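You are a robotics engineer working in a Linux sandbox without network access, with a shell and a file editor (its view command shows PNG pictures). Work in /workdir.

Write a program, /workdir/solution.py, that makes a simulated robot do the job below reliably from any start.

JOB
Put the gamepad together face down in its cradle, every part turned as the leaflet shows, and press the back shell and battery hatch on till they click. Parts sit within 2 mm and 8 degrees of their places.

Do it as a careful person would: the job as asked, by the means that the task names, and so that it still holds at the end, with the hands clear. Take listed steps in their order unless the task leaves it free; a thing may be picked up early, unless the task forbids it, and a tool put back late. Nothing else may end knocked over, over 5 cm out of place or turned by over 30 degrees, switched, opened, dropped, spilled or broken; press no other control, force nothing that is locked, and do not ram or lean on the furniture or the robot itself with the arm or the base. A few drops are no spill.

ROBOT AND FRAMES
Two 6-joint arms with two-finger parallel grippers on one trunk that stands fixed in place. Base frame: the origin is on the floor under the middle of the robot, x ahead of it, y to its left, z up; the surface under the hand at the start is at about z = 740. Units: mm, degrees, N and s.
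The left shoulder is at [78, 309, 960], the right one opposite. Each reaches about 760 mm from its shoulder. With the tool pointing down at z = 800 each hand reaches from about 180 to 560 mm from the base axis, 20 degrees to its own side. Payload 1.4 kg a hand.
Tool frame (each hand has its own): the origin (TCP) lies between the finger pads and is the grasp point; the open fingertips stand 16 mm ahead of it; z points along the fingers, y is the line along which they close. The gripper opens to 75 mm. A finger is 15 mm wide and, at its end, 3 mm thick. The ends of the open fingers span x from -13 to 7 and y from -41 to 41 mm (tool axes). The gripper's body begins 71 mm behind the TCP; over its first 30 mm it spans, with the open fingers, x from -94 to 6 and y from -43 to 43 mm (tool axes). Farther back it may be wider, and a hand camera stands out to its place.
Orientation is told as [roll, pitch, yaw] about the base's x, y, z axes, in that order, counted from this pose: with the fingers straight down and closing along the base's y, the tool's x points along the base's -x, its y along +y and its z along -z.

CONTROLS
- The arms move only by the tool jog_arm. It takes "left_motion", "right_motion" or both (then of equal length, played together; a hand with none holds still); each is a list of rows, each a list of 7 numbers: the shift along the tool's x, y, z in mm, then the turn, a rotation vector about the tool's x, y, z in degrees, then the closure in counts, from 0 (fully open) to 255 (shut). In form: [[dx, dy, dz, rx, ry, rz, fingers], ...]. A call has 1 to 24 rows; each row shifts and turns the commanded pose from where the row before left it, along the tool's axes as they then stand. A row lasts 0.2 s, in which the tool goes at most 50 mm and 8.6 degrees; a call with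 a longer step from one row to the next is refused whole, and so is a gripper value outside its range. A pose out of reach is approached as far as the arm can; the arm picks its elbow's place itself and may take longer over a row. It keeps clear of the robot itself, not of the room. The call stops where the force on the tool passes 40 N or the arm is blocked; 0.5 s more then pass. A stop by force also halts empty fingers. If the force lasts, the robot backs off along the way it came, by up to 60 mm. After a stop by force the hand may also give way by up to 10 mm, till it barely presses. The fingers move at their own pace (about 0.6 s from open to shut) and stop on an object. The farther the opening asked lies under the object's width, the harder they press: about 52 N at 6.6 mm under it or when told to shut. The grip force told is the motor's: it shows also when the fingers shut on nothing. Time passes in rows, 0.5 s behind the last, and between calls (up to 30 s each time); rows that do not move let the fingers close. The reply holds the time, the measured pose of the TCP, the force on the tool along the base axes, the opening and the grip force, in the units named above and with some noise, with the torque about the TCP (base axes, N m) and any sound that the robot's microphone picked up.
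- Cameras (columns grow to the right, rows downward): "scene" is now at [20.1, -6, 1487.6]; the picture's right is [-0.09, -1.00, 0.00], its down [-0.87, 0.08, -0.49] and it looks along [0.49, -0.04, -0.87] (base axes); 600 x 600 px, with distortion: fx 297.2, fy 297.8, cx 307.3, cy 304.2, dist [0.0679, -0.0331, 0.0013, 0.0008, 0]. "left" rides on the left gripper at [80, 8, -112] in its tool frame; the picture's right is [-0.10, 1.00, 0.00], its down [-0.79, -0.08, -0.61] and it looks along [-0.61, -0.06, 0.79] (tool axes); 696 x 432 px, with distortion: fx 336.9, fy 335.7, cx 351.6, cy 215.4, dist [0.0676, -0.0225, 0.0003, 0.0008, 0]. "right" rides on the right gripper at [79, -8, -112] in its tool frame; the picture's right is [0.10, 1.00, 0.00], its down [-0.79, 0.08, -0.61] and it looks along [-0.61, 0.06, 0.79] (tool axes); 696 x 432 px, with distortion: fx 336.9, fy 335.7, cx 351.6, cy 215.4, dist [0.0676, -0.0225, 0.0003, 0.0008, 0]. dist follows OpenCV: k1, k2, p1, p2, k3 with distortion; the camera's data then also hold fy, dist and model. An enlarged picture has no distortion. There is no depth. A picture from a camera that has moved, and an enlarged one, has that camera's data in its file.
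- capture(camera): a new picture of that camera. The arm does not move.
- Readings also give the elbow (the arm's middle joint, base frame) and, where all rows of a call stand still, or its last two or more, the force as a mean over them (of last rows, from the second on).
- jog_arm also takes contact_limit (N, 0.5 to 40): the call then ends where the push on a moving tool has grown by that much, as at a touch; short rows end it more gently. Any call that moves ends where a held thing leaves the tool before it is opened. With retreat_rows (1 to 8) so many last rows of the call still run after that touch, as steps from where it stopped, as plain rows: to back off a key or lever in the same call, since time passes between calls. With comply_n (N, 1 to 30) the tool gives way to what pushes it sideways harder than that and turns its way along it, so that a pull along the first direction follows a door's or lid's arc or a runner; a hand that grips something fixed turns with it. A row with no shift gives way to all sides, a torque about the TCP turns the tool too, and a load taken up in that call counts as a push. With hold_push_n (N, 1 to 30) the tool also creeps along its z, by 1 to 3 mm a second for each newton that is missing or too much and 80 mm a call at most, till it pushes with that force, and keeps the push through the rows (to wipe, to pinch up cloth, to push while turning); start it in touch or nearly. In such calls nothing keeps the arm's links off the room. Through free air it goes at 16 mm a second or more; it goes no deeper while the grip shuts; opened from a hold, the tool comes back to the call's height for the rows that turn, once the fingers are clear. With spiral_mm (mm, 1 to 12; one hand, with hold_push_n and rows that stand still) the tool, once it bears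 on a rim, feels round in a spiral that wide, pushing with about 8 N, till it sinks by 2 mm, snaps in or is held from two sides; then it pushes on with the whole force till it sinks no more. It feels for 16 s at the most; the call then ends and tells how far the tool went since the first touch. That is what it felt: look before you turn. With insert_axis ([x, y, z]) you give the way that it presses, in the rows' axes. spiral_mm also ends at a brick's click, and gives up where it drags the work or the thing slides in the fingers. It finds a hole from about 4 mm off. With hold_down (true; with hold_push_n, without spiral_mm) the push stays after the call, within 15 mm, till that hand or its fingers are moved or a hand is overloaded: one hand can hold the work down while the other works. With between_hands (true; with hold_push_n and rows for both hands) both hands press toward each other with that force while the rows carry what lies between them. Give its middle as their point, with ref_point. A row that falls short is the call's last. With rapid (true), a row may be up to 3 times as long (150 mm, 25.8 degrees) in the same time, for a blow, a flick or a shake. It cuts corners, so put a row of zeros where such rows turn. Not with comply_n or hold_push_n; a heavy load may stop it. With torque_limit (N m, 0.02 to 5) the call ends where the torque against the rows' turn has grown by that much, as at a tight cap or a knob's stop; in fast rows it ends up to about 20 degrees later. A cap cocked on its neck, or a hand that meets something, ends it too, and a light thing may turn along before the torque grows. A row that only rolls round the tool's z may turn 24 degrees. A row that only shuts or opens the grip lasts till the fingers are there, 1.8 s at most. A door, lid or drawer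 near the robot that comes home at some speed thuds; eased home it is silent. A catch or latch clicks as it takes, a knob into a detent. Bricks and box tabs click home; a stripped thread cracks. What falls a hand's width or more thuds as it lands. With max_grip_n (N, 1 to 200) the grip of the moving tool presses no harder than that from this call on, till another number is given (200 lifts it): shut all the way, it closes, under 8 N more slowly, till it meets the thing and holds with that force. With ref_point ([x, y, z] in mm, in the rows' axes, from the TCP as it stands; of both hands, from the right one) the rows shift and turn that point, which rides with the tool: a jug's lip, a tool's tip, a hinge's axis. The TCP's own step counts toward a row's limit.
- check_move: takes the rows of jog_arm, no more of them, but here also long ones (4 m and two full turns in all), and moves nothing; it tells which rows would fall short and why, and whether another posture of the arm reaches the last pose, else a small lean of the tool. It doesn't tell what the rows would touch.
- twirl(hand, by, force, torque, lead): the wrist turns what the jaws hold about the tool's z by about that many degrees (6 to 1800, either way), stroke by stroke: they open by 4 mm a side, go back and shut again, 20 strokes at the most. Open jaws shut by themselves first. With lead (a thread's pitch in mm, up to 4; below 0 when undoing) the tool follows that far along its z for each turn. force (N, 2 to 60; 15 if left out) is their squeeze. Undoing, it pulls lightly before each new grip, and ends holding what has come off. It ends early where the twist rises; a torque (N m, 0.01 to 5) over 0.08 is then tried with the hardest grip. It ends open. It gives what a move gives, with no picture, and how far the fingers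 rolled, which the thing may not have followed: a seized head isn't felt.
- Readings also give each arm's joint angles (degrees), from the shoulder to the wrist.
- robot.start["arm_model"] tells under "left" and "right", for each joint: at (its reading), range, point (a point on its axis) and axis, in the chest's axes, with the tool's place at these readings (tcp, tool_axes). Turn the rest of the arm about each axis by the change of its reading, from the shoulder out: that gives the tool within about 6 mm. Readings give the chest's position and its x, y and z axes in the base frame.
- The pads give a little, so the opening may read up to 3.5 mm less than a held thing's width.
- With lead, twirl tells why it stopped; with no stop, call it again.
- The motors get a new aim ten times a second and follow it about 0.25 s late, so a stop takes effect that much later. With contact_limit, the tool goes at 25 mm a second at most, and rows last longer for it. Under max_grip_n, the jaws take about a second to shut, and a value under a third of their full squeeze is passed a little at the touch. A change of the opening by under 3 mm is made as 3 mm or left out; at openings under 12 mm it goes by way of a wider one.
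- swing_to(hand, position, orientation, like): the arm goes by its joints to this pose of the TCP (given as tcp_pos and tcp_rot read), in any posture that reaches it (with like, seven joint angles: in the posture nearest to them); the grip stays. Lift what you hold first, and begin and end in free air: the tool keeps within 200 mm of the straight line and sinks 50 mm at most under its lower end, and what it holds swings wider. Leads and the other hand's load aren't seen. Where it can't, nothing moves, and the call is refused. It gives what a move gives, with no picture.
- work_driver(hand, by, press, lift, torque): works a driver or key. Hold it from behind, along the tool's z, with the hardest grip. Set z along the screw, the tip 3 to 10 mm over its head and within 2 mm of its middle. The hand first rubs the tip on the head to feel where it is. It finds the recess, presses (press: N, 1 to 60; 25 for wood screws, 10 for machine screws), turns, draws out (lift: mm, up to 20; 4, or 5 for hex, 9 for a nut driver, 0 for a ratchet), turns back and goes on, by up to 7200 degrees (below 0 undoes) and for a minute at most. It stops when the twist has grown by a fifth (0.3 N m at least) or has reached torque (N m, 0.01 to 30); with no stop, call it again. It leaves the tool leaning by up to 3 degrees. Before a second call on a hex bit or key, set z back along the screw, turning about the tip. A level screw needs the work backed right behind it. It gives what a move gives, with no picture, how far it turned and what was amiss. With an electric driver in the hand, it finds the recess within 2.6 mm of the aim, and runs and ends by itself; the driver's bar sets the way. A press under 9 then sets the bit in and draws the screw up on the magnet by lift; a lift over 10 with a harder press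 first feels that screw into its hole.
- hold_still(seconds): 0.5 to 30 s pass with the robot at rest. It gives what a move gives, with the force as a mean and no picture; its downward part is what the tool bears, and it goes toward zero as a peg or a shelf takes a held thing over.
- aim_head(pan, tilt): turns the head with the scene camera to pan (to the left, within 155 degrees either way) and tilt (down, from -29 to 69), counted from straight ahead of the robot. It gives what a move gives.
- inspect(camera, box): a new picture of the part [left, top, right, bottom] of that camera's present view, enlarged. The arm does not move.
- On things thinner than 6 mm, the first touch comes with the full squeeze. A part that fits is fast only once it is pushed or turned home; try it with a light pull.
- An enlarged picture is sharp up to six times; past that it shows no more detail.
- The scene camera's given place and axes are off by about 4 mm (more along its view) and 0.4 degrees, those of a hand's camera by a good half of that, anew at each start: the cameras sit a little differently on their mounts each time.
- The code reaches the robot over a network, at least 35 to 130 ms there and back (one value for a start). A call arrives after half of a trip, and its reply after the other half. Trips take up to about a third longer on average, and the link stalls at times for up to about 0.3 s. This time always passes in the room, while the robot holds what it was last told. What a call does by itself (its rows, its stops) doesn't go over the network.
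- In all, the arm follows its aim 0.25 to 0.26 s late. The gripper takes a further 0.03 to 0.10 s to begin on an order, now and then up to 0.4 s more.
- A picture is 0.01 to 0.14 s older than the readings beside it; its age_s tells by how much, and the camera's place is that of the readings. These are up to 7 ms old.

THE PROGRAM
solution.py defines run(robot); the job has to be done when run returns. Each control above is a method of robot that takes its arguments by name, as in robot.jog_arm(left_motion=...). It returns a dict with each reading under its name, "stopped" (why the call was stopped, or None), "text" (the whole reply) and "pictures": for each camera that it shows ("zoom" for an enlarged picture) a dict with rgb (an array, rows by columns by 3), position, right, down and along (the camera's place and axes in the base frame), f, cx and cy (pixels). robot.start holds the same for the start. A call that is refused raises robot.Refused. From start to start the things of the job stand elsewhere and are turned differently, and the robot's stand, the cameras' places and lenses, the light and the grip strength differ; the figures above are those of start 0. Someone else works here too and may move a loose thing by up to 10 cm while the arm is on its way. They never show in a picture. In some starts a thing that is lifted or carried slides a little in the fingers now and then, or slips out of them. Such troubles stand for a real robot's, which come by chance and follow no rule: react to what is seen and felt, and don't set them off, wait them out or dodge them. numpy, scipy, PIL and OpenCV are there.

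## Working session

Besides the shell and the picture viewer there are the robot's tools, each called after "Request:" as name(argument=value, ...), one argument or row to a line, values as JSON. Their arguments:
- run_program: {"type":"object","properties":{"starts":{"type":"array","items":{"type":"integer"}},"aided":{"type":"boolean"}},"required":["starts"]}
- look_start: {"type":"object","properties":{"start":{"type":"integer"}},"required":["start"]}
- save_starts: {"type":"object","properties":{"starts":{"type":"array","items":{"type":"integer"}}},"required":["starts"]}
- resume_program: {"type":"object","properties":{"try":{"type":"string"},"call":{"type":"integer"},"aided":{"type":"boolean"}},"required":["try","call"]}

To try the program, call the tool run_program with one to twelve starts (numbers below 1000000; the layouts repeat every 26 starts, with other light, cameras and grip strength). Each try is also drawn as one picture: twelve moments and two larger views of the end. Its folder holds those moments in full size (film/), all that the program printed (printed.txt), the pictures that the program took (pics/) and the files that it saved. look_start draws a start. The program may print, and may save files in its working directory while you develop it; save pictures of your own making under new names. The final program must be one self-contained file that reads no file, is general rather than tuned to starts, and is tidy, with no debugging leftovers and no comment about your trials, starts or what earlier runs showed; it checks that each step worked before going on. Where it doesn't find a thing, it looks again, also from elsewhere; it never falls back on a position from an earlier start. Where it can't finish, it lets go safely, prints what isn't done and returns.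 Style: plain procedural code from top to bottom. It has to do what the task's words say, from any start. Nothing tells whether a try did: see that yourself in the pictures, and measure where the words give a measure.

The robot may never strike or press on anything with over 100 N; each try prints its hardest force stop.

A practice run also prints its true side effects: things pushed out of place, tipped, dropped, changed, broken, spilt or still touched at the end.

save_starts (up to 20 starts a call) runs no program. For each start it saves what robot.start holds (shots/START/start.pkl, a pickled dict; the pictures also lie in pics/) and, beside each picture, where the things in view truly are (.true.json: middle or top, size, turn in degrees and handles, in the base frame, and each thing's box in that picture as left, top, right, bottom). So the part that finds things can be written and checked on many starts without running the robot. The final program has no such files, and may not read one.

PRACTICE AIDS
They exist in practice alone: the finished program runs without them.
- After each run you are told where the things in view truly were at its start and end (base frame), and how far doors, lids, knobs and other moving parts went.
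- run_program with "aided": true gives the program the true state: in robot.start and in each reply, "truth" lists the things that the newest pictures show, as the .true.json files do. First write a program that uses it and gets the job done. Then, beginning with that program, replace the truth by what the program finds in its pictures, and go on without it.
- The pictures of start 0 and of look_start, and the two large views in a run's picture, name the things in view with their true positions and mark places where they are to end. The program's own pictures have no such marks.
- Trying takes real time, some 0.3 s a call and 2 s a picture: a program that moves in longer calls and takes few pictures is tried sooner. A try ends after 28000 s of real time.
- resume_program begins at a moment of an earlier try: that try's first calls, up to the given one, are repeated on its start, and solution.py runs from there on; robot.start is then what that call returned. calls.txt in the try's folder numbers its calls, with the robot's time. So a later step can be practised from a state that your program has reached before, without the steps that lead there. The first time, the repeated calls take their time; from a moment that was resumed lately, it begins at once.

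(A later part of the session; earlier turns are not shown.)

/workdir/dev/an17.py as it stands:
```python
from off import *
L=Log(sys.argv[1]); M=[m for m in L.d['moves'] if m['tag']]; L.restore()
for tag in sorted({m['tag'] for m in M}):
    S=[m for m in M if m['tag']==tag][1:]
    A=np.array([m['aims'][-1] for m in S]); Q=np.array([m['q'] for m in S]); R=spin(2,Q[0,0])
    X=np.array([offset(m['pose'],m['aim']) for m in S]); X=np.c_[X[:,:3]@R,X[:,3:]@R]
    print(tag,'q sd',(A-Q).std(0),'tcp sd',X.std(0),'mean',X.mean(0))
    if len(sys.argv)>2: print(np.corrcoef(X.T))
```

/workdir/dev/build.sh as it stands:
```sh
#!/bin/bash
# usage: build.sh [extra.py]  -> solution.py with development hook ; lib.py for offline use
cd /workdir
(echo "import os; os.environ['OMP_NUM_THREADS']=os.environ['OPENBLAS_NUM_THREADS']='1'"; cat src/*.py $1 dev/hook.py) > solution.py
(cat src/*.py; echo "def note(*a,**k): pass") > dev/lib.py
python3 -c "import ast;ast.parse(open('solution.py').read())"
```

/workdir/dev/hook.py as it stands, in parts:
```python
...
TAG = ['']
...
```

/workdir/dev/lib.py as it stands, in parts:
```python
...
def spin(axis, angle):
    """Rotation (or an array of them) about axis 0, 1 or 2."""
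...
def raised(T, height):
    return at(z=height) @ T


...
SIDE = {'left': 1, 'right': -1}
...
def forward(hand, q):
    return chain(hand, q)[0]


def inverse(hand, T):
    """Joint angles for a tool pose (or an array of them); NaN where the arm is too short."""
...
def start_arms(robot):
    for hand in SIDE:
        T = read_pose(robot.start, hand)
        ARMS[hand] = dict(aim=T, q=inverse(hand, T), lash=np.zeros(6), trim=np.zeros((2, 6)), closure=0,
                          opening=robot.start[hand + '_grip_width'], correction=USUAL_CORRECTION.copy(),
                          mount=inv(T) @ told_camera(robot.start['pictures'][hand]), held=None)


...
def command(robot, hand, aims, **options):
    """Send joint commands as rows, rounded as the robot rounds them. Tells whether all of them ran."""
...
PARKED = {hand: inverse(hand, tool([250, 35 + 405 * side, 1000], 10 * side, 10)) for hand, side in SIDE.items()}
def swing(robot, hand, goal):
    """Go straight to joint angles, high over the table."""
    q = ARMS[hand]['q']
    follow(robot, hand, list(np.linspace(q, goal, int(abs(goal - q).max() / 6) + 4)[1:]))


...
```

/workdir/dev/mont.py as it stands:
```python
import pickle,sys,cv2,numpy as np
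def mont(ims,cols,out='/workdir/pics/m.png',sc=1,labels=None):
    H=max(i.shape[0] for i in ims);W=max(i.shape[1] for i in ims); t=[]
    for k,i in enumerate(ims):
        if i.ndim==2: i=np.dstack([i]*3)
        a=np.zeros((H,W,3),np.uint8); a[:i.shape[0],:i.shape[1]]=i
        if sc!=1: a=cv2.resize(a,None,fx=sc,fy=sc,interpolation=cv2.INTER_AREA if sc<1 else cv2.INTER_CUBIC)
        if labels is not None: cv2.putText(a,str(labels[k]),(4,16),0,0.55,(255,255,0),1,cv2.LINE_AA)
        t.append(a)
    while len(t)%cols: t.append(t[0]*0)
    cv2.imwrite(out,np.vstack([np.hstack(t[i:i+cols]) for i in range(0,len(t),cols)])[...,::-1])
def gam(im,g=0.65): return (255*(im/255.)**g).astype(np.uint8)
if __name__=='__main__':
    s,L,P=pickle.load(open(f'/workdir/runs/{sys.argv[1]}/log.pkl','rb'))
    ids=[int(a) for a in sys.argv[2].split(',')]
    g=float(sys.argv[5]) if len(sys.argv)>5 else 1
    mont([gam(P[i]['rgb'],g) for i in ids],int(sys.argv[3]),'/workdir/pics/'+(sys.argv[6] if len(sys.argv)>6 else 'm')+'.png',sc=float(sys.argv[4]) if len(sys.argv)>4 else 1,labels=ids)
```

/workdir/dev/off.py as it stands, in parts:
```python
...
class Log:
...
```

```bash
cd /workdir/dev; python3 an17.py 022_start0 | cut -c1-110; python3 an17.py 022_start2 | cut -c1-110
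```

```text
direct rand 0 q sd [0.04 0.19 0.48 0.27 0.09 0.09] tcp sd [1.09 0.34 1.89 0.08 0.23 0.1 ] mean [ 7.94 -1.6  12
direct rand 1 q sd [0.09 0.26 0.39 0.23 0.11 0.11] tcp sd [1.06 0.57 2.19 0.09 0.31 0.09] mean [ 7.36 -1.5  11
direct same 0 q sd [0.06 0.11 0.42 0.19 0.09 0.11] tcp sd [1.53 0.35 1.9  0.08 0.33 0.1 ] mean [ 7.68 -1.37 11
direct same 1 q sd [0.08 0.11 0.4  0.22 0.08 0.11] tcp sd [1.26 0.52 1.66 0.07 0.28 0.12] mean [ 7.6  -1.34 12
direct tiny 0 q sd [0.11 0.08 0.28 0.18 0.12 0.12] tcp sd [1.13 0.65 1.24 0.11 0.26 0.08] mean [ 7.59 -1.25 12
dither rand 0 q sd [0.04 0.35 0.25 0.16 0.05 0.06] tcp sd [1.34 0.31 3.02 0.05 0.43 0.07] mean [-1.69  0.03 -4
dither rand 1 q sd [0.05 0.28 0.31 0.12 0.03 0.08] tcp sd [1.25 0.44 2.7  0.04 0.36 0.09] mean [-1.27 -0.03 -3
dither same 0 q sd [0.05 0.07 0.36 0.19 0.05 0.06] tcp sd [1.02 0.44 1.65 0.05 0.21 0.04] mean [-1.2   0.09 -3
dither same 1 q sd [0.04 0.06 0.22 0.13 0.04 0.06] tcp sd [0.93 0.3  0.88 0.04 0.2  0.04] mean [-0.86 -0.23 -3
dither tiny 0 q sd [0.03 0.08 0.25 0.16 0.04 0.06] tcp sd [1.12 0.22 1.31 0.04 0.27 0.08] mean [-0.99 -0.14 -3
slow rand 0 q sd [0.04 0.2  0.28 0.12 0.11 0.12] tcp sd [1.26 0.26 1.85 0.1  0.32 0.12] mean [ 5.87 -1.55 11.0
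slow rand 1 q sd [0.04 0.19 0.27 0.19 0.09 0.09] tcp sd [1.27 0.21 1.59 0.08 0.33 0.09] mean [ 5.8  -1.52 10.6
slow same 0 q sd [0.05 0.14 0.23 0.22 0.1  0.1 ] tcp sd [1.35 0.32 1.46 0.09 0.36 0.08] mean [ 5.84 -1.61 11.1
slow same 1 q sd [0.02 0.08 0.21 0.14 0.07 0.09] tcp sd [1.05 0.21 1.   0.07 0.24 0.1 ] mean [ 5.22 -1.48 10.4
slow tiny 0 q sd [0.05 0.07 0.22 0.16 0.08 0.1 ] tcp sd [1.05 0.35 1.14 0.08 0.25 0.09] mean [ 5.66 -1.55 10.9
direct rand 0 q sd [0.13 0.27 0.46 0.22 0.07 0.19] tcp sd [1.77 0.86 1.19 0.05 0.18 0.12] mean [ 7.96 -0.94  9
direct rand 1 q sd [0.19 0.32 0.61 0.25 0.14 0.21] tcp sd [2.25 1.28 1.5  0.12 0.21 0.1 ] mean [ 8.6  -1.77  8
direct same 0 q sd [0.19 0.26 0.41 0.21 0.07 0.21] tcp sd [1.68 1.28 1.13 0.06 0.19 0.1 ] mean [ 9.58 -0.75  9
direct same 1 q sd [0.14 0.2  0.39 0.25 0.08 0.15] tcp sd [1.25 0.95 1.48 0.07 0.2  0.12] mean [ 9.14 -1.49  9
direct tiny 0 q sd [0.12 0.3  0.56 0.19 0.08 0.1 ] tcp sd [2.21 0.77 1.   0.07 0.19 0.07] mean [ 8.06 -1.98  8
dither rand 0 q sd [0.14 0.26 0.38 0.2  0.06 0.14] tcp sd [1.47 0.92 1.02 0.05 0.23 0.09] mean [-2.11 -0.69 -3
dither rand 1 q sd [0.12 0.12 0.41 0.19 0.07 0.09] tcp sd [1.83 0.72 1.83 0.07 0.32 0.09] mean [-1.61 -0.29 -2
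dither same 0 q sd [0.13 0.25 0.33 0.15 0.09 0.16] tcp sd [1.44 0.76 1.18 0.07 0.22 0.1 ] mean [-2.24 -0.87 -2
dither same 1 q sd [0.09 0.17 0.2  0.22 0.04 0.13] tcp sd [1.07 0.66 1.14 0.03 0.26 0.06] mean [-2.02 -0.4  -3
dither tiny 0 q sd [0.09 0.21 0.29 0.2  0.07 0.16] tcp sd [1.16 0.6  1.63 0.07 0.23 0.11] mean [-2.01 -0.7  -3
slow rand 0 q sd [0.07 0.14 0.22 0.2  0.1  0.15] tcp sd [0.82 0.39 0.63 0.09 0.15 0.15] mean [ 7.68 -1.48  9.1
slow rand 1 q sd [0.07 0.19 0.25 0.17 0.09 0.09] tcp sd [0.87 0.49 0.75 0.09 0.19 0.06] mean [ 7.78 -1.44  8.8
slow same 0 q sd [0.11 0.17 0.23 0.11 0.12 0.14] tcp sd [1.19 0.69 0.9  0.11 0.22 0.09] mean [ 7.41 -1.25  8.7
slow same 1 q sd [0.07 0.09 0.19 0.11 0.11 0.12] tcp sd [0.9  0.37 0.83 0.09 0.18 0.09] mean [ 7.81 -1.48  8.8
slow tiny 0 q sd [0.09 0.17 0.23 0.17 0.1  0.11] tcp sd [0.78 0.61 0.86 0.09 0.2  0.07] mean [ 7.34 -1.55  8.6
```

```bash
cd /workdir/dev; cat > an23.py <<'E'
from off import *
for run in sys.argv[1:]:
  L=Log(run); M=[m for m in L.d['moves'] if m['tag']]
  for mode in ('direct','dither','slow'):
    S=[m for m in M if m['tag'].startswith(mode)][1:]
    D=np.array([m['aims'][-1]-m['q'] for m in S]); R=spin(2,S[0]['q'][0]); F=np.c_[np.array([m['force'] for m in S])@R,np.array([m['moment'] for m in S])@R]
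    u,s,vt=np.linalg.svd(D-D.mean(0),full_matrices=False)
    print(run,mode,'mean',D.mean(0),'sv',s/np.sqrt(len(D)),vt[0],vt[1],'Fsd',F.std(0))
    if mode=='direct' and run.endswith('2'):
        for m,d,f in list(zip(S,D,F))[:27]: print(d,f,m['t'],(m['t']-M[[x['call'] for x in M].index(m['call'])-1]['t']).__round__(1))
E
python3 an23.py 022_start0 022_start2
```

```text
022_start0 direct mean [0.39 1.13 0.73 0.48 0.8  0.71] sv [0.44 0.17 0.15 0.11 0.07 0.04] [-0.01 -0.18  0.88 -0.44  0.02  0.02] [-0.3  -0.59 -0.32 -0.43 -0.36 -0.39] Fsd [1.9  0.52 0.62 0.02 0.02 0.02]
022_start0 dither mean [-0.07 -0.5   0.08 -0.14 -0.22 -0.01] sv [0.31 0.22 0.11 0.07 0.05 0.04] [ 0.02  0.01 -0.92  0.4   0.01 -0.02] [ 0.04  1.    0.03  0.05 -0.    0.01] Fsd [3.6  0.49 0.82 0.02 0.03 0.02]
022_start0 slow mean [0.37 1.19 0.37 0.42 0.63 0.41] sv [0.26 0.18 0.13 0.12 0.08 0.03] [-0.    0.17 -0.93  0.33 -0.05  0.  ] [-0.01  0.55  0.37  0.74  0.03  0.09] Fsd [2.74 0.55 0.77 0.02 0.02 0.02]
022_start2 direct mean [0.42 1.11 0.55 0.85 0.68 0.8 ] sv [0.61 0.25 0.22 0.1  0.08 0.07] [ 0.04  0.4  -0.87  0.3  -0.02  0.02] [0.64 0.09 0.09 0.   0.21 0.73] Fsd [0.62 0.49 0.46 0.02 0.02 0.02]
[0.31 1.07 1.06 0.57 0.68 0.75] [-0.44 -0.84  2.4   0.02 -0.03  0.03] 257.8 1.7
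[0.33 1.05 0.9  0.66 0.65 0.77] [-0.63 -1.3   1.5   0.03 -0.07  0.05] 259.4 1.6
[0.23 1.58 0.15 0.72 0.78 0.58] [ 0.14 -0.84  2.    0.05 -0.08  0.08] 261.1 1.7
[0.15 0.83 0.59 0.62 0.75 0.62] [-1.83 -0.84  2.    0.01 -0.06  0.07] 262.7 1.6
[0.25 1.34 0.44 0.71 0.65 0.4 ] [-0.71 -0.76  1.8   0.05 -0.08  0.06] 264.3 1.6
[0.14 0.72 1.02 0.87 0.62 0.59] [-0.61 -0.94  2.    0.06 -0.03  0.07] 266.0 1.7
[0.28 0.53 1.67 0.5  0.66 0.62] [ 0.53  0.08  1.6   0.03 -0.07  0.06] 267.6 1.6
[0.65 1.07 0.51 0.89 0.77 1.09] [ 0.35 -0.6   2.    0.03 -0.09  0.1 ] 269.3 1.7
[0.79 0.81 0.87 1.12 0.8  1.21] [-0.65 -1.07  1.5   0.02 -0.06  0.05] 270.9 1.6
[0.35 0.83 1.4  0.51 0.61 0.88] [-0.73 -1.12  1.4   0.01 -0.06  0.05] 272.6 1.7
[0.11 1.01 0.93 0.79 0.59 0.74] [-0.03 -0.94  2.4  -0.01 -0.08  0.11] 274.2 1.6
[0.29 0.83 1.   0.56 0.68 0.75] [-1.07 -0.74  2.1   0.04 -0.07  0.06] 275.9 1.7
[0.42 1.05 0.3  1.16 0.64 0.87] [ 0.12  0.19  1.6   0.03 -0.09  0.04] 277.5 1.6
[ 0.48  1.6  -0.35  1.03  0.68  0.93] [-0.72  0.04  1.8   0.03 -0.03  0.08] 279.3 1.8
[0.48 1.1  0.84 0.75 0.73 1.01] [-1.1  -0.3   2.2   0.03 -0.03  0.1 ] 281.1 1.8
[0.27 0.74 1.37 0.41 0.59 0.62] [-1.01 -0.25  1.6   0.04 -0.06  0.04] 282.7 1.6
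[0.43 1.08 0.44 0.68 0.62 0.79] [-0.36 -1.37  1.6   0.03 -0.07  0.05] 284.6 1.9
[0.29 0.8  0.93 0.85 0.73 0.64] [-0.66 -0.85  1.7   0.03 -0.07  0.09] 286.2 1.6
[0.52 1.18 0.85 0.36 0.72 0.97] [ 0.18 -0.71  2.    0.01 -0.06  0.02] 288.0 1.8
[0.49 0.98 1.22 0.37 0.76 0.83] [-0.1   0.17  1.1   0.04 -0.03  0.09] 289.7 1.7
[0.67 0.89 0.98 0.61 0.77 1.12] [-0.23 -0.6   2.2   0.02 -0.06  0.08] 291.5 1.8
[0.41 1.52 0.5  0.83 0.54 0.84] [-0.32 -0.65  1.9   0.03 -0.09  0.07] 293.3 1.8
[ 0.24  1.19 -0.27  1.34  0.75  0.79] [-0.73 -1.12  2.2   0.03 -0.04  0.08] 295.0 1.7
[0.64 1.21 0.8  0.78 0.75 0.97] [-0.6  -1.16  1.5   0.   -0.07  0.04] 296.6 1.6
[0.24 0.91 0.75 0.85 0.64 0.89] [-0.59 -0.58  2.2   0.04 -0.08  0.06] 298.3 1.7
[0.53 0.88 0.53 0.88 0.64 0.69] [ 0.82 -1.6   2.4   0.04 -0.06  0.08] 300.2 1.9
[0.59 1.11 0.82 0.74 0.82 1.02] [-1.06 -0.97  2.    0.02 -0.07  0.06] 302.0 1.8
022_start2 dither mean [ 0.04 -0.34 -0.21 -0.03 -0.11  0.03] sv [0.36 0.21 0.16 0.14 0.06 0.05] [-0.05  0.3  -0.87  0.37 -0.03 -0.12] [ 0.26 -0.75 -0.16  0.41  0.14  0.39] Fsd [2.37 0.54 0.69 0.03 0.03 0.02]
022_start2 slow mean [0.37 1.19 0.4  0.79 0.47 0.5 ] sv [0.29 0.15 0.11 0.1  0.08 0.06] [ 0.11 -0.46  0.74 -0.42  0.11  0.2 ] [-0.39  0.04  0.38  0.08 -0.56 -0.62] Fsd [0.88 0.52 0.64 0.02 0.02 0.02]
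```

```bash
cd /workdir; cat > dev/r8.py <<'E'
class Both:
    def __init__(s,r): s.r=r
    def jog_arm(s,left_motion,**k): return s.r.jog_arm(left_motion=left_motion,right_motion=[[0]*7]*len(left_motion),**k)
def run(robot):
    start_arms(robot); rng=np.random.default_rng(1)
    for hand in SIDE: swing(robot, hand, PARKED[hand])
    hand='left'
    T0=raised(forward(hand,np.array([-30,33,98,42,90,-18.])),40); base=inverse(hand,T0)
    swing(robot,hand,base); d=np.array([1.5,3.2,2.7,2.5,2.7,2.6]); x=base
    for mode in ('A','B zero','C rapid zero','D both','F zig','G small','H limit','I twocalls','J long'):
        for k in range(20):
            TAG[0]=mode; P=lambda ss:[x-s*d for s in ss]; m=mode[0]
            if m=='A': command(robot,hand,P([.5,1,1,.5,0]))
            if m=='B': command(robot,hand,P([.5,1,1,.5,0,0,0]))
            if m=='C': command(robot,hand,P([.5,1,1,.5,0,0]),rapid=True)
            if m=='D': command(Both(robot),hand,P([.5,1,1,.5,0,0]),rapid=True)
            if m=='F': command(robot,hand,P([.5,1,1,.5,.1,0,.03,0,.03,0]))
            if m=='G': command(robot,hand,P([.5,1,1]+list(np.linspace(.9,0,10))))
            if m=='H':
                TAG[0]=''; command(robot,hand,P([.5,1,1,.6,.3])); TAG[0]=mode; command(robot,hand,P([0]),contact_limit=35)
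            if m=='I':
                TAG[0]=''; command(robot,hand,P([.5,1,1,.5,.1])); TAG[0]=mode; command(robot,hand,P([0]))
            if m=='J': command(robot,hand,P([.5,1,1,.6,.3]+list(np.linspace(.2,0,19))))
E
dev/build.sh dev/r8.py
```

```text
(no output)
```

Request:
run_program(
  starts=[0,2],
)

```text
start 0: the program ran to its end; ended at 479 s after 223 calls; force stops 0; side effects: none; picture: runs/023_start0/film.png
truly, at the start (base frame, mm): pad button middle [373.0, 71.0, 757.0], turned -142.0 degrees; pad button middle [369.0, 248.0, 757.0], turned 126.0 degrees; pad button middle [615.0, 226.0, 757.0], turned 110.0 degrees; home button middle [534.0, -22.0, 757.0], turned 8.0 degrees; pad button middle [505.0, 213.0, 757.0], turned -83.0 degrees; large contact pad middle [550.0, 195.0, 759.0], turned -82.0 degrees; shoulder button middle [637.0, 255.0, 756.0], turned -3.0 degrees; rumble motor middle [397.0, -165.0, 758.0], turned -80.0 degrees; menu button middle [434.0, 247.0, 757.0], turned 6.0 degrees; large contact pad middle [550.0, 125.0, 759.0], turned -102.0 degrees; shoulder button middle [603.0, 88.0, 756.0], turned 79.0 degrees; rumble motor middle [377.0, -230.0, 758.0], turned -138.0 degrees; direction pad middle [510.0, 254.0, 757.0], turned 42.0 degrees; small contact pad middle [615.0, 165.0, 759.0], turned -98.0 degrees; gamepad circuit board middle [600.0, -65.0, 760.0], turned -86.0 degrees; penlight cell middle [444.0, -201.0, 760.0], turned 96.0 degrees
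truly, at the end (base frame, mm): pad button middle [373.0, 71.0, 757.0], turned -142.0 degrees; pad button middle [369.0, 248.0, 757.0], turned 126.0 degrees; pad button middle [615.0, 226.0, 757.0], turned 110.0 degrees; home button middle [534.0, -22.0, 757.0], turned 8.0 degrees; menu button middle [679.0, 92.0, 747.0], turned 84.0 degrees; shoulder button middle [637.0, 255.0, 756.0], turned -3.0 degrees; rumble motor middle [397.0, -165.0, 758.0], turned -80.0 degrees; menu button middle [434.0, 247.0, 757.0], turned 6.0 degrees; large contact pad middle [550.0, 125.0, 759.0], turned -102.0 degrees; shoulder button middle [603.0, 88.0, 756.0], turned 79.0 degrees; rumble motor middle [377.0, -230.0, 758.0], turned -138.0 degrees; direction pad middle [510.0, 254.0, 757.0], turned 42.0 degrees; small contact pad middle [615.0, 165.0, 759.0], turned -98.0 degrees; gamepad circuit board middle [600.0, -65.0, 760.0], turned -86.0 degrees; penlight cell middle [444.0, -201.0, 760.0], turned 96.0 degrees; penlight cell middle [539.0, -167.0, 757.0], turned -120.0 degrees
real 313 cpu 3

start 2: the program ran to its end; ended at 494 s after 223 calls; force stops 0; side effects: none; picture: runs/023_start2/film.png
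truly, at the start (base frame, mm): pad button middle [243.0, 246.0, 747.0], turned 119.0 degrees; pad button middle [282.0, 138.0, 757.0], turned 91.0 degrees; pad button middle [406.0, 256.0, 757.0], turned -1.0 degrees; home button middle [464.0, 154.0, 757.0], turned 130.0 degrees; pad button middle [430.0, 122.0, 757.0], turned 1.0 degrees; menu button middle [312.0, 352.0, 757.0], turned 51.0 degrees; large contact pad middle [450.0, 295.0, 759.0], turned -82.0 degrees; shoulder button middle [442.0, 26.0, 756.0], turned 80.0 degrees; rumble motor middle [273.0, -152.0, 758.0], turned 5.0 degrees; menu button middle [457.0, 351.0, 757.0], turned -67.0 degrees; large contact pad middle [450.0, 225.0, 759.0], turned -102.0 degrees; shoulder button middle [495.0, 204.0, 756.0], turned 83.0 degrees; rumble motor middle [472.0, -148.0, 758.0], turned 105.0 degrees; direction pad middle [395.0, 338.0, 757.0], turned 22.0 degrees; small contact pad middle [515.0, 265.0, 759.0], turned -98.0 degrees; gamepad circuit board middle [500.0, 35.0, 760.0], turned -86.0 degrees
truly, at the end (base frame, mm): pad button middle [243.0, 246.0, 747.0], turned 119.0 degrees; pad button middle [282.0, 138.0, 757.0], turned 91.0 degrees; pad button middle [406.0, 256.0, 757.0], turned -1.0 degrees; home button middle [464.0, 154.0, 757.0], turned 130.0 degrees; pad button middle [430.0, 122.0, 757.0], turned 1.0 degrees; menu button middle [312.0, 352.0, 757.0], turned 51.0 degrees; large contact pad middle [450.0, 295.0, 759.0], turned -82.0 degrees; shoulder button middle [442.0, 26.0, 756.0], turned 80.0 degrees; rumble motor middle [273.0, -152.0, 758.0], turned 5.0 degrees; menu button middle [457.0, 351.0, 757.0], turned -67.0 degrees; large contact pad middle [450.0, 225.0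, 759.0], turned -102.0 degrees; shoulder button middle [495.0, 204.0, 756.0], turned 83.0 degrees; rumble motor middle [472.0, -148.0, 758.0], turned 105.0 degrees; direction pad middle [395.0, 338.0, 757.0], turned 22.0 degrees; small contact pad middle [515.0, 265.0, 759.0], turned -98.0 degrees; gamepad circuit board middle [500.0, 35.0, 760.0], turned -86.0 degrees
real 309 cpu 3
```

```bash
cd /workdir/dev; python3 an17.py 023_start0 | cut -c1-130; python3 an17.py 023_start2 | cut -c1-130
```

```text
A q sd [0.07 0.14 0.27 0.12 0.07 0.12] tcp sd [1.01 0.42 0.51 0.06 0.13 0.12] mean [ 8.43 -0.69  9.94  0.7  -2.46  0.39]
B zero q sd [0.08 0.16 0.18 0.17 0.1  0.12] tcp sd [0.82 0.46 0.94 0.09 0.23 0.1 ] mean [ 7.08 -0.71  9.39  0.59 -2.14  0.27]
C rapid zero q sd [0.08 0.18 0.21 0.14 0.05 0.1 ] tcp sd [0.9  0.48 0.84 0.04 0.22 0.11] mean [ 7.52 -0.99  9.69  0.66 -2.2   0.29
D both q sd [0.07 0.14 0.21 0.2  0.08 0.09] tcp sd [0.66 0.36 0.65 0.07 0.18 0.07] mean [ 7.39 -0.87  9.48  0.66 -2.22  0.27]
F zig q sd [0.05 0.14 0.17 0.16 0.09 0.09] tcp sd [0.66 0.32 0.64 0.09 0.2  0.09] mean [ 6.96 -0.95  9.05  0.65 -2.02  0.24]
G small q sd [0.06 0.12 0.19 0.15 0.09 0.09] tcp sd [0.6  0.29 0.55 0.08 0.14 0.08] mean [ 8.1  -0.69  9.77  0.58 -2.34  0.18]
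H limit q sd [0.1  0.15 0.19 0.18 0.09 0.13] tcp sd [0.38 0.57 0.58 0.08 0.15 0.1 ] mean [ 8.02 -0.72  9.91  0.63 -2.36  0.23]
I twocalls q sd [0.09 0.16 0.18 0.18 0.1  0.11] tcp sd [0.48 0.4  0.44 0.09 0.17 0.13] mean [ 7.9  -0.96  9.91  0.72 -2.32  0.15]
J long q sd [0.05 0.13 0.14 0.1  0.1  0.1 ] tcp sd [0.66 0.2  0.82 0.09 0.19 0.11] mean [ 5.9  -0.97  8.41  0.62 -1.85  0.19]
A q sd [0.14 0.3  0.4  0.3  0.07 0.14] tcp sd [1.51 1.02 1.56 0.07 0.13 0.09] mean [ 8.89 -1.13  9.42  0.57 -2.53  0.49]
B zero q sd [0.16 0.23 0.42 0.3  0.08 0.19] tcp sd [1.05 1.11 1.06 0.08 0.1  0.1 ] mean [ 7.62 -1.91  8.77  0.44 -2.25  0.3 ]
C rapid zero q sd [0.18 0.2  0.46 0.36 0.11 0.19] tcp sd [1.09 1.21 1.24 0.09 0.11 0.1 ] mean [ 7.8  -1.89  8.7   0.46 -2.26  0.36
D both q sd [0.18 0.3  0.42 0.23 0.09 0.19] tcp sd [1.24 1.14 1.16 0.08 0.15 0.1 ] mean [ 8.11 -1.27  9.01  0.45 -2.26  0.38]
F zig q sd [0.1  0.23 0.34 0.19 0.09 0.1 ] tcp sd [1.12 0.53 0.89 0.09 0.22 0.09] mean [ 6.77 -1.05  8.19  0.46 -2.12  0.25]
G small q sd [0.08 0.15 0.27 0.18 0.11 0.08] tcp sd [0.79 0.47 0.64 0.1  0.12 0.07] mean [ 7.97 -1.55  9.32  0.41 -2.42  0.29]
H limit q sd [0.13 0.24 0.31 0.24 0.09 0.2 ] tcp sd [0.94 0.87 1.   0.08 0.21 0.13] mean [ 7.99 -1.41  8.65  0.39 -2.37  0.3 ]
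I twocalls q sd [0.13 0.2  0.37 0.25 0.13 0.11] tcp sd [1.34 0.79 1.24 0.12 0.25 0.07] mean [ 7.45 -1.28  8.71  0.37 -2.35  0.14]
J long q sd [0.07 0.14 0.18 0.15 0.11 0.11] tcp sd [0.92 0.37 0.82 0.1  0.23 0.09] mean [ 5.86 -1.38  7.55  0.39 -1.97  0.15]
```

```bash
cd /workdir
grep -E "SEAT|examine" runs/015*/notes.txt | cut -c1-150; cd dev; python3 off.py 015 $(grep SEAT ../runs/015*/notes.txt | sed 's/.*#\([0-9]*\).*/\1/' | sed -n '1p;2p;5p;8p' | paste -sd,) 2 0.8
```

```text
c60 examine yellow button #32 score=0.78 off=[0.15 -1.44 2.17 0.53 0.39 -4.22] T=[426.99 119.85 759.24 0.08 0.58 2.84] up=[-0.01 0 1]
c63 examine yellow button #33 score=0.67 off=[0.15 1.08 1.02 0.42 0.64 16.01] T=[427.14 120.93 760.26 0.44 1.22 18.85] up=[-0.02 0.01 1]
c104 SEAT yellow button #43 score=0.56 off=[0.52 -0.17 -0.47 -1.31 -0.03 -8.22]
c106 examine green button #44 score=0.72 off=[-4.02 2.19 0.62 0.77 2.15 -3.98] T=[239.39 247.99 747.69 0.58 2.39 -0.48] up=[-0.04 0.01 1]
c109 examine green button #45 score=0.69 off=[-2.36 -0.11 2.2 -0.75 -1.79 -6.17] T=[237.03 247.88 749.9 -0.04 0.57 -6.65] up=[-0.01 -0 1]
c140 SEAT green button #52 score=0.61 off=[0.96 0.14 2.86 0.25 -4.49 -6.49]
c142 examine red button #53 score=0.61 off=[-2.53 1.87 2.88 0.63 0.27 -9.08] T=[278.54 140.21 759.96 0.53 0.68 -13.16] up=[-0.01 0.01 1]
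c145 examine red button #54 score=0.51 off=[-0.73 -0.74 -1.64 -0.37 0.7 -16.92] T=[277.8 139.47 758.32 0.17 1.26 -30.08] up=[-0.02 -0 1]
c169 SEAT red button #61 score=0.50 off=[-2.07 -2.15 6.02 -1.32 -7.79 -2.68]
c171 examine purple button #62 score=0.65 off=[-1.49 1.44 0.58 0.19 1.44 -6.94] T=[402.88 255.55 757.64 0.2 1.62 0.09] up=[-0.03 0 1]
c174 examine purple button #63 score=0.45 off=[0.19 -1.52 1.99 0.2 -1.42 5.11] T=[403.08 254.03 759.63 0.33 0.21 5.21] up=[-0 0.01 1]
c225 SEAT purple button #76 score=0.45 off=[0.1 -0.61 3.75 1.37 -3.07 -8.01]
c227 examine menu button #77 score=0.56 off=[-3.3 1.56 1.43 -0.14 1.42 -0.85] T=[309.21 351.86 757.57 1.82 1.88 140.1] up=[0.01 0.03 1]
c230 examine menu button #78 score=0.43 off=[-0.79 -1.13 0.89 1.72 -1.19 0.09] T=[308.43 350.73 758.46 1.12 -0.75 140.22] up=[0.02 -0 1]
c258 SEAT menu button #85 score=0.58 off=[0.93 2.96 7.58 -5.27 0.84 0.03]
c260 examine menu button #86 score=0.75 off=[0.01 1.8 -0.06 -0.74 4.49 0.37] T=[455.68 349.46 756.08 -0.65 4.63 22.31] up=[-0.08 0 1]
c263 examine menu button #87 score=0.52 off=[1.14 -0.6 1.15 1.49 -5.86 0.32] T=[456.83 348.86 757.23 -0.33 -1.44 22.62] up=[0.02 -0.01 1]
c287 SEAT menu button #94 score=0.69 off=[-0.17 2.14 5.01 -8.63 1.67 0.15]
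c289 examine white button #95 score=0.84 off=[1.28 -0.57 2.51 0.43 0.61 -4.9] T=[461.81 152.09 759.57 0.19 0.57 -4.71] up=[-0.01 0 1]
c292 examine white button #96 score=0.74 off=[0.91 -0.11 0.84 0.28 0.41 8.73] T=[462.72 151.98 760.41 0.42 1.01 4.03] up=[-0.02 0.01 1]
c319 SEAT white button #103 score=0.37 off=[-0.79 -0.44 0.58 -0.65 0.1 -4.98]
c321 examine direction pad #104 score=0.67 off=[-1.45 1.2 1.87 0.18 -0.05 7.88] T=[392.98 336.74 759.11 -0.21 1.06 6.62] up=[-0.02 -0 1]
c324 examine direction pad #105 score=0.46 off=[-0.11 0.81 -1.1 0.54 -0.98 1.06] T=[392.87 337.54 758.01 0.26 0.05 7.68] up=[-0 0 1]
c345 examine direction pad #109 score=0.69 off=[-0.66 -0.06 1.51 0.24 0.31 102.24] T=[385.26 304.88 758.14 -0.31 0.73 -2.54] up=[-0.01 -0.01 1]
c348 examine direction pad #110 score=0.51 off=[0.29 -0.27 -0.14 0.15 -0.56 1.22] T=[385.55 304.61 758 -0.15 0.17 -1.32] up=[-0 -0 1]
c391 SEAT direction pad #120 score=0.59 off=[-0.6 -0.36 0.3 -6.95 2.02 -10.22]
```

View /workdir/pics/m.png

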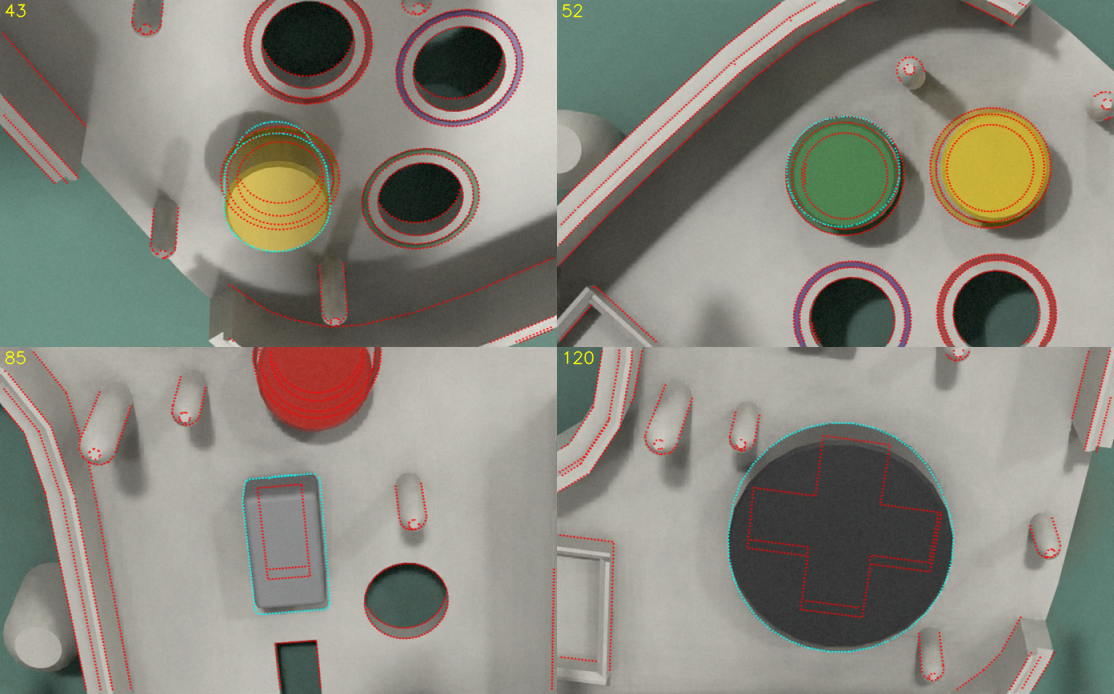

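```bash
cd /workdir; sed -n '/STEP direction/,$p' runs/015*/notes.txt | grep -v settle | cut -c1-140 | head -40; cd dev; python3 off.py 015 104-107,109,112,113,116,118 3 0.52
```

```text
c319 STEP direction pad
c321 examine direction pad #104 score=0.67 off=[-1.45 1.2 1.87 0.18 -0.05 7.88] T=[392.98 336.74 759.11 -0.21 1.06 6.62] up=[-0.02 -0 1]
c321 plan direction pad left True cost=1.33 pick=0.63 lift=1.12 width=31.00 q=[9.5 39.8 100.82 41.18 91.96 -11.13] lean=[6.07 0.13]
c324 examine direction pad #105 score=0.46 off=[-0.11 0.81 -1.1 0.54 -0.98 1.06] T=[392.87 337.54 758.01 0.26 0.05 7.68] up=[-0 0 1]
c324 plan direction pad left True cost=1.23 pick=0.53 lift=1.12 width=31.00 q=[9.62 38.93 102.34 39.45 91.66 -12.1] lean=[4.96 0.26]
c333 before closing #106
c334 closed 29.40 31.00 force=15.20
c336 held #107 score=0.22 off=[1.16 0.44 1.31 0.27 -17.7 0.2] at=[2.53 0.44 18.04]
c336 insert direction pad cost=inf lift=5.70
c336 put down cost=6.53 pose=[388 304.5 756.99 -0 -0 -105] lift=0.31
c339 held #108 score=0.58 off=[1.49 0.03 -1.89 -0.69 18.75 -1.63] at=[4.02 0.47 16.14]
c345 examine direction pad #109 score=0.69 off=[-0.66 -0.06 1.51 0.24 0.31 102.24] T=[385.26 304.88 758.14 -0.31 0.73 -2.54] up=[-0.01 -0.01
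c345 plan direction pad left True cost=1.29 pick=0.59 lift=1.12 width=31.00 q=[3.33 38.13 104.07 39.33 91.85 -8.14] lean=[5.78 -0.13]
c348 examine direction pad #110 score=0.51 off=[0.29 -0.27 -0.14 0.15 -0.56 1.22] T=[385.55 304.61 758 -0.15 0.17 -1.32] up=[-0 -0 1]
c348 plan direction pad left True cost=1.20 pick=0.51 lift=1.12 width=31.00 q=[3.43 37.63 104.81 38.5 91.83 -9.27] lean=[5.2 -0.11]
c355 before closing #111
c356 closed 29.40 31.00 force=15.90
c358 held #112 score=0.55 off=[0.02 0.5 -0.86 -0.86 0.45 -1.3] at=[2.13 0.5 16.88]
c358 insert direction pad cost=0.75 lift=0.56
c360 base #113 support=0.52 off=[0.36 -0.71 0.81 -0.24 0.02 -0.24] total=[0.36 -0.71 0.81 -0.24 0.02 -0.24]
c360 held #113 score=0.66 off=[0.22 -0.01 -0.32 0.96 0.41 -0.56] at=[2.35 0.49 16.56]
c360 observed [-5.74 2.26 15.39 1.09 1.14 0.4]
c362 base #114 support=0.22 off=[-0.06 -0.03 0.36 0.03 0.15 0.14] total=[0.31 -0.74 1.17 -0.21 0.17 -0.1]
c362 held #114 score=0.64 off=[-0.01 0 0.04 -0.29 0.59 0.51] at=[2.34 0.49 16.61]
c362 observed [-1.78 1.86 7.06 0.88 -0.08 -0.68]
c367 base #115 support=0.34 off=[-0.12 -0.33 0.01 -0.11 0.23 0.35] total=[0.24 -1.04 0.82 -0.35 0.26 0.11]
c367 held #115 score=0.62 off=[0.01 -0.01 -0.01 0.1 -0.01 -0.48] at=[2.35 0.48 16.6]
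c367 observed [0.07 0.69 8.73 0.44 -1.12 0.99]
c373 base #116 support=0.50 off=[-0.13 0.39 -0.68 0.09 -0.15 -0.36] total=[0.12 -0.64 0.14 -0.26 0.11 -0.24]
c373 held #116 score=0.58 off=[-0.21 -0.01 0.29 -0.24 -0.32 -0.23] at=[2.15 0.47 16.89]
c373 observed [-0.55 0.72 5.28 -0.05 -0.38 0.48]
c376 base #117 support=0.51 off=[-0.06 0.24 0.53 -0.05 -0.02 -0.02] total=[0.06 -0.41 0.67 -0.31 0.09 -0.26]
c376 held #117 score=0.58 off=[0.14 -0.01 -0.2 0.38 0.24 0.25] at=[2.29 0.46 16.68]
c376 observed [-1.01 1.25 7.51 0.57 0.69 -0.36]
c381 base #118 support=0.50 off=[0.02 -0.09 -0.09 0.03 0.03 0.01] total=[0.08 -0.5 0.58 -0.28 0.12 -0.25]
c381 held #118 score=0.62 off=[-0.05 0.01 0.08 -0.27 -0.11 -0.03] at=[2.23 0.47 16.77]
c381 observed [-0.55 1.29 7.41 0.3 -0.15 0.47]
c387 base #119 support=0.50 off=[-0.42 -0.35 -0.12 0.03 -0.01 -0.17] total=[-0.34 -0.84 0.45 -0.24 0.11 -0.42]
c387 held #119 score=0.58 off=[0.06 0.03 -0.05 0.16 0.23 0.11] at=[2.29 0.49 16.72]
c387 observed [-0.38 0.16 0.59 -0.25 -0.07 -0.01]
```

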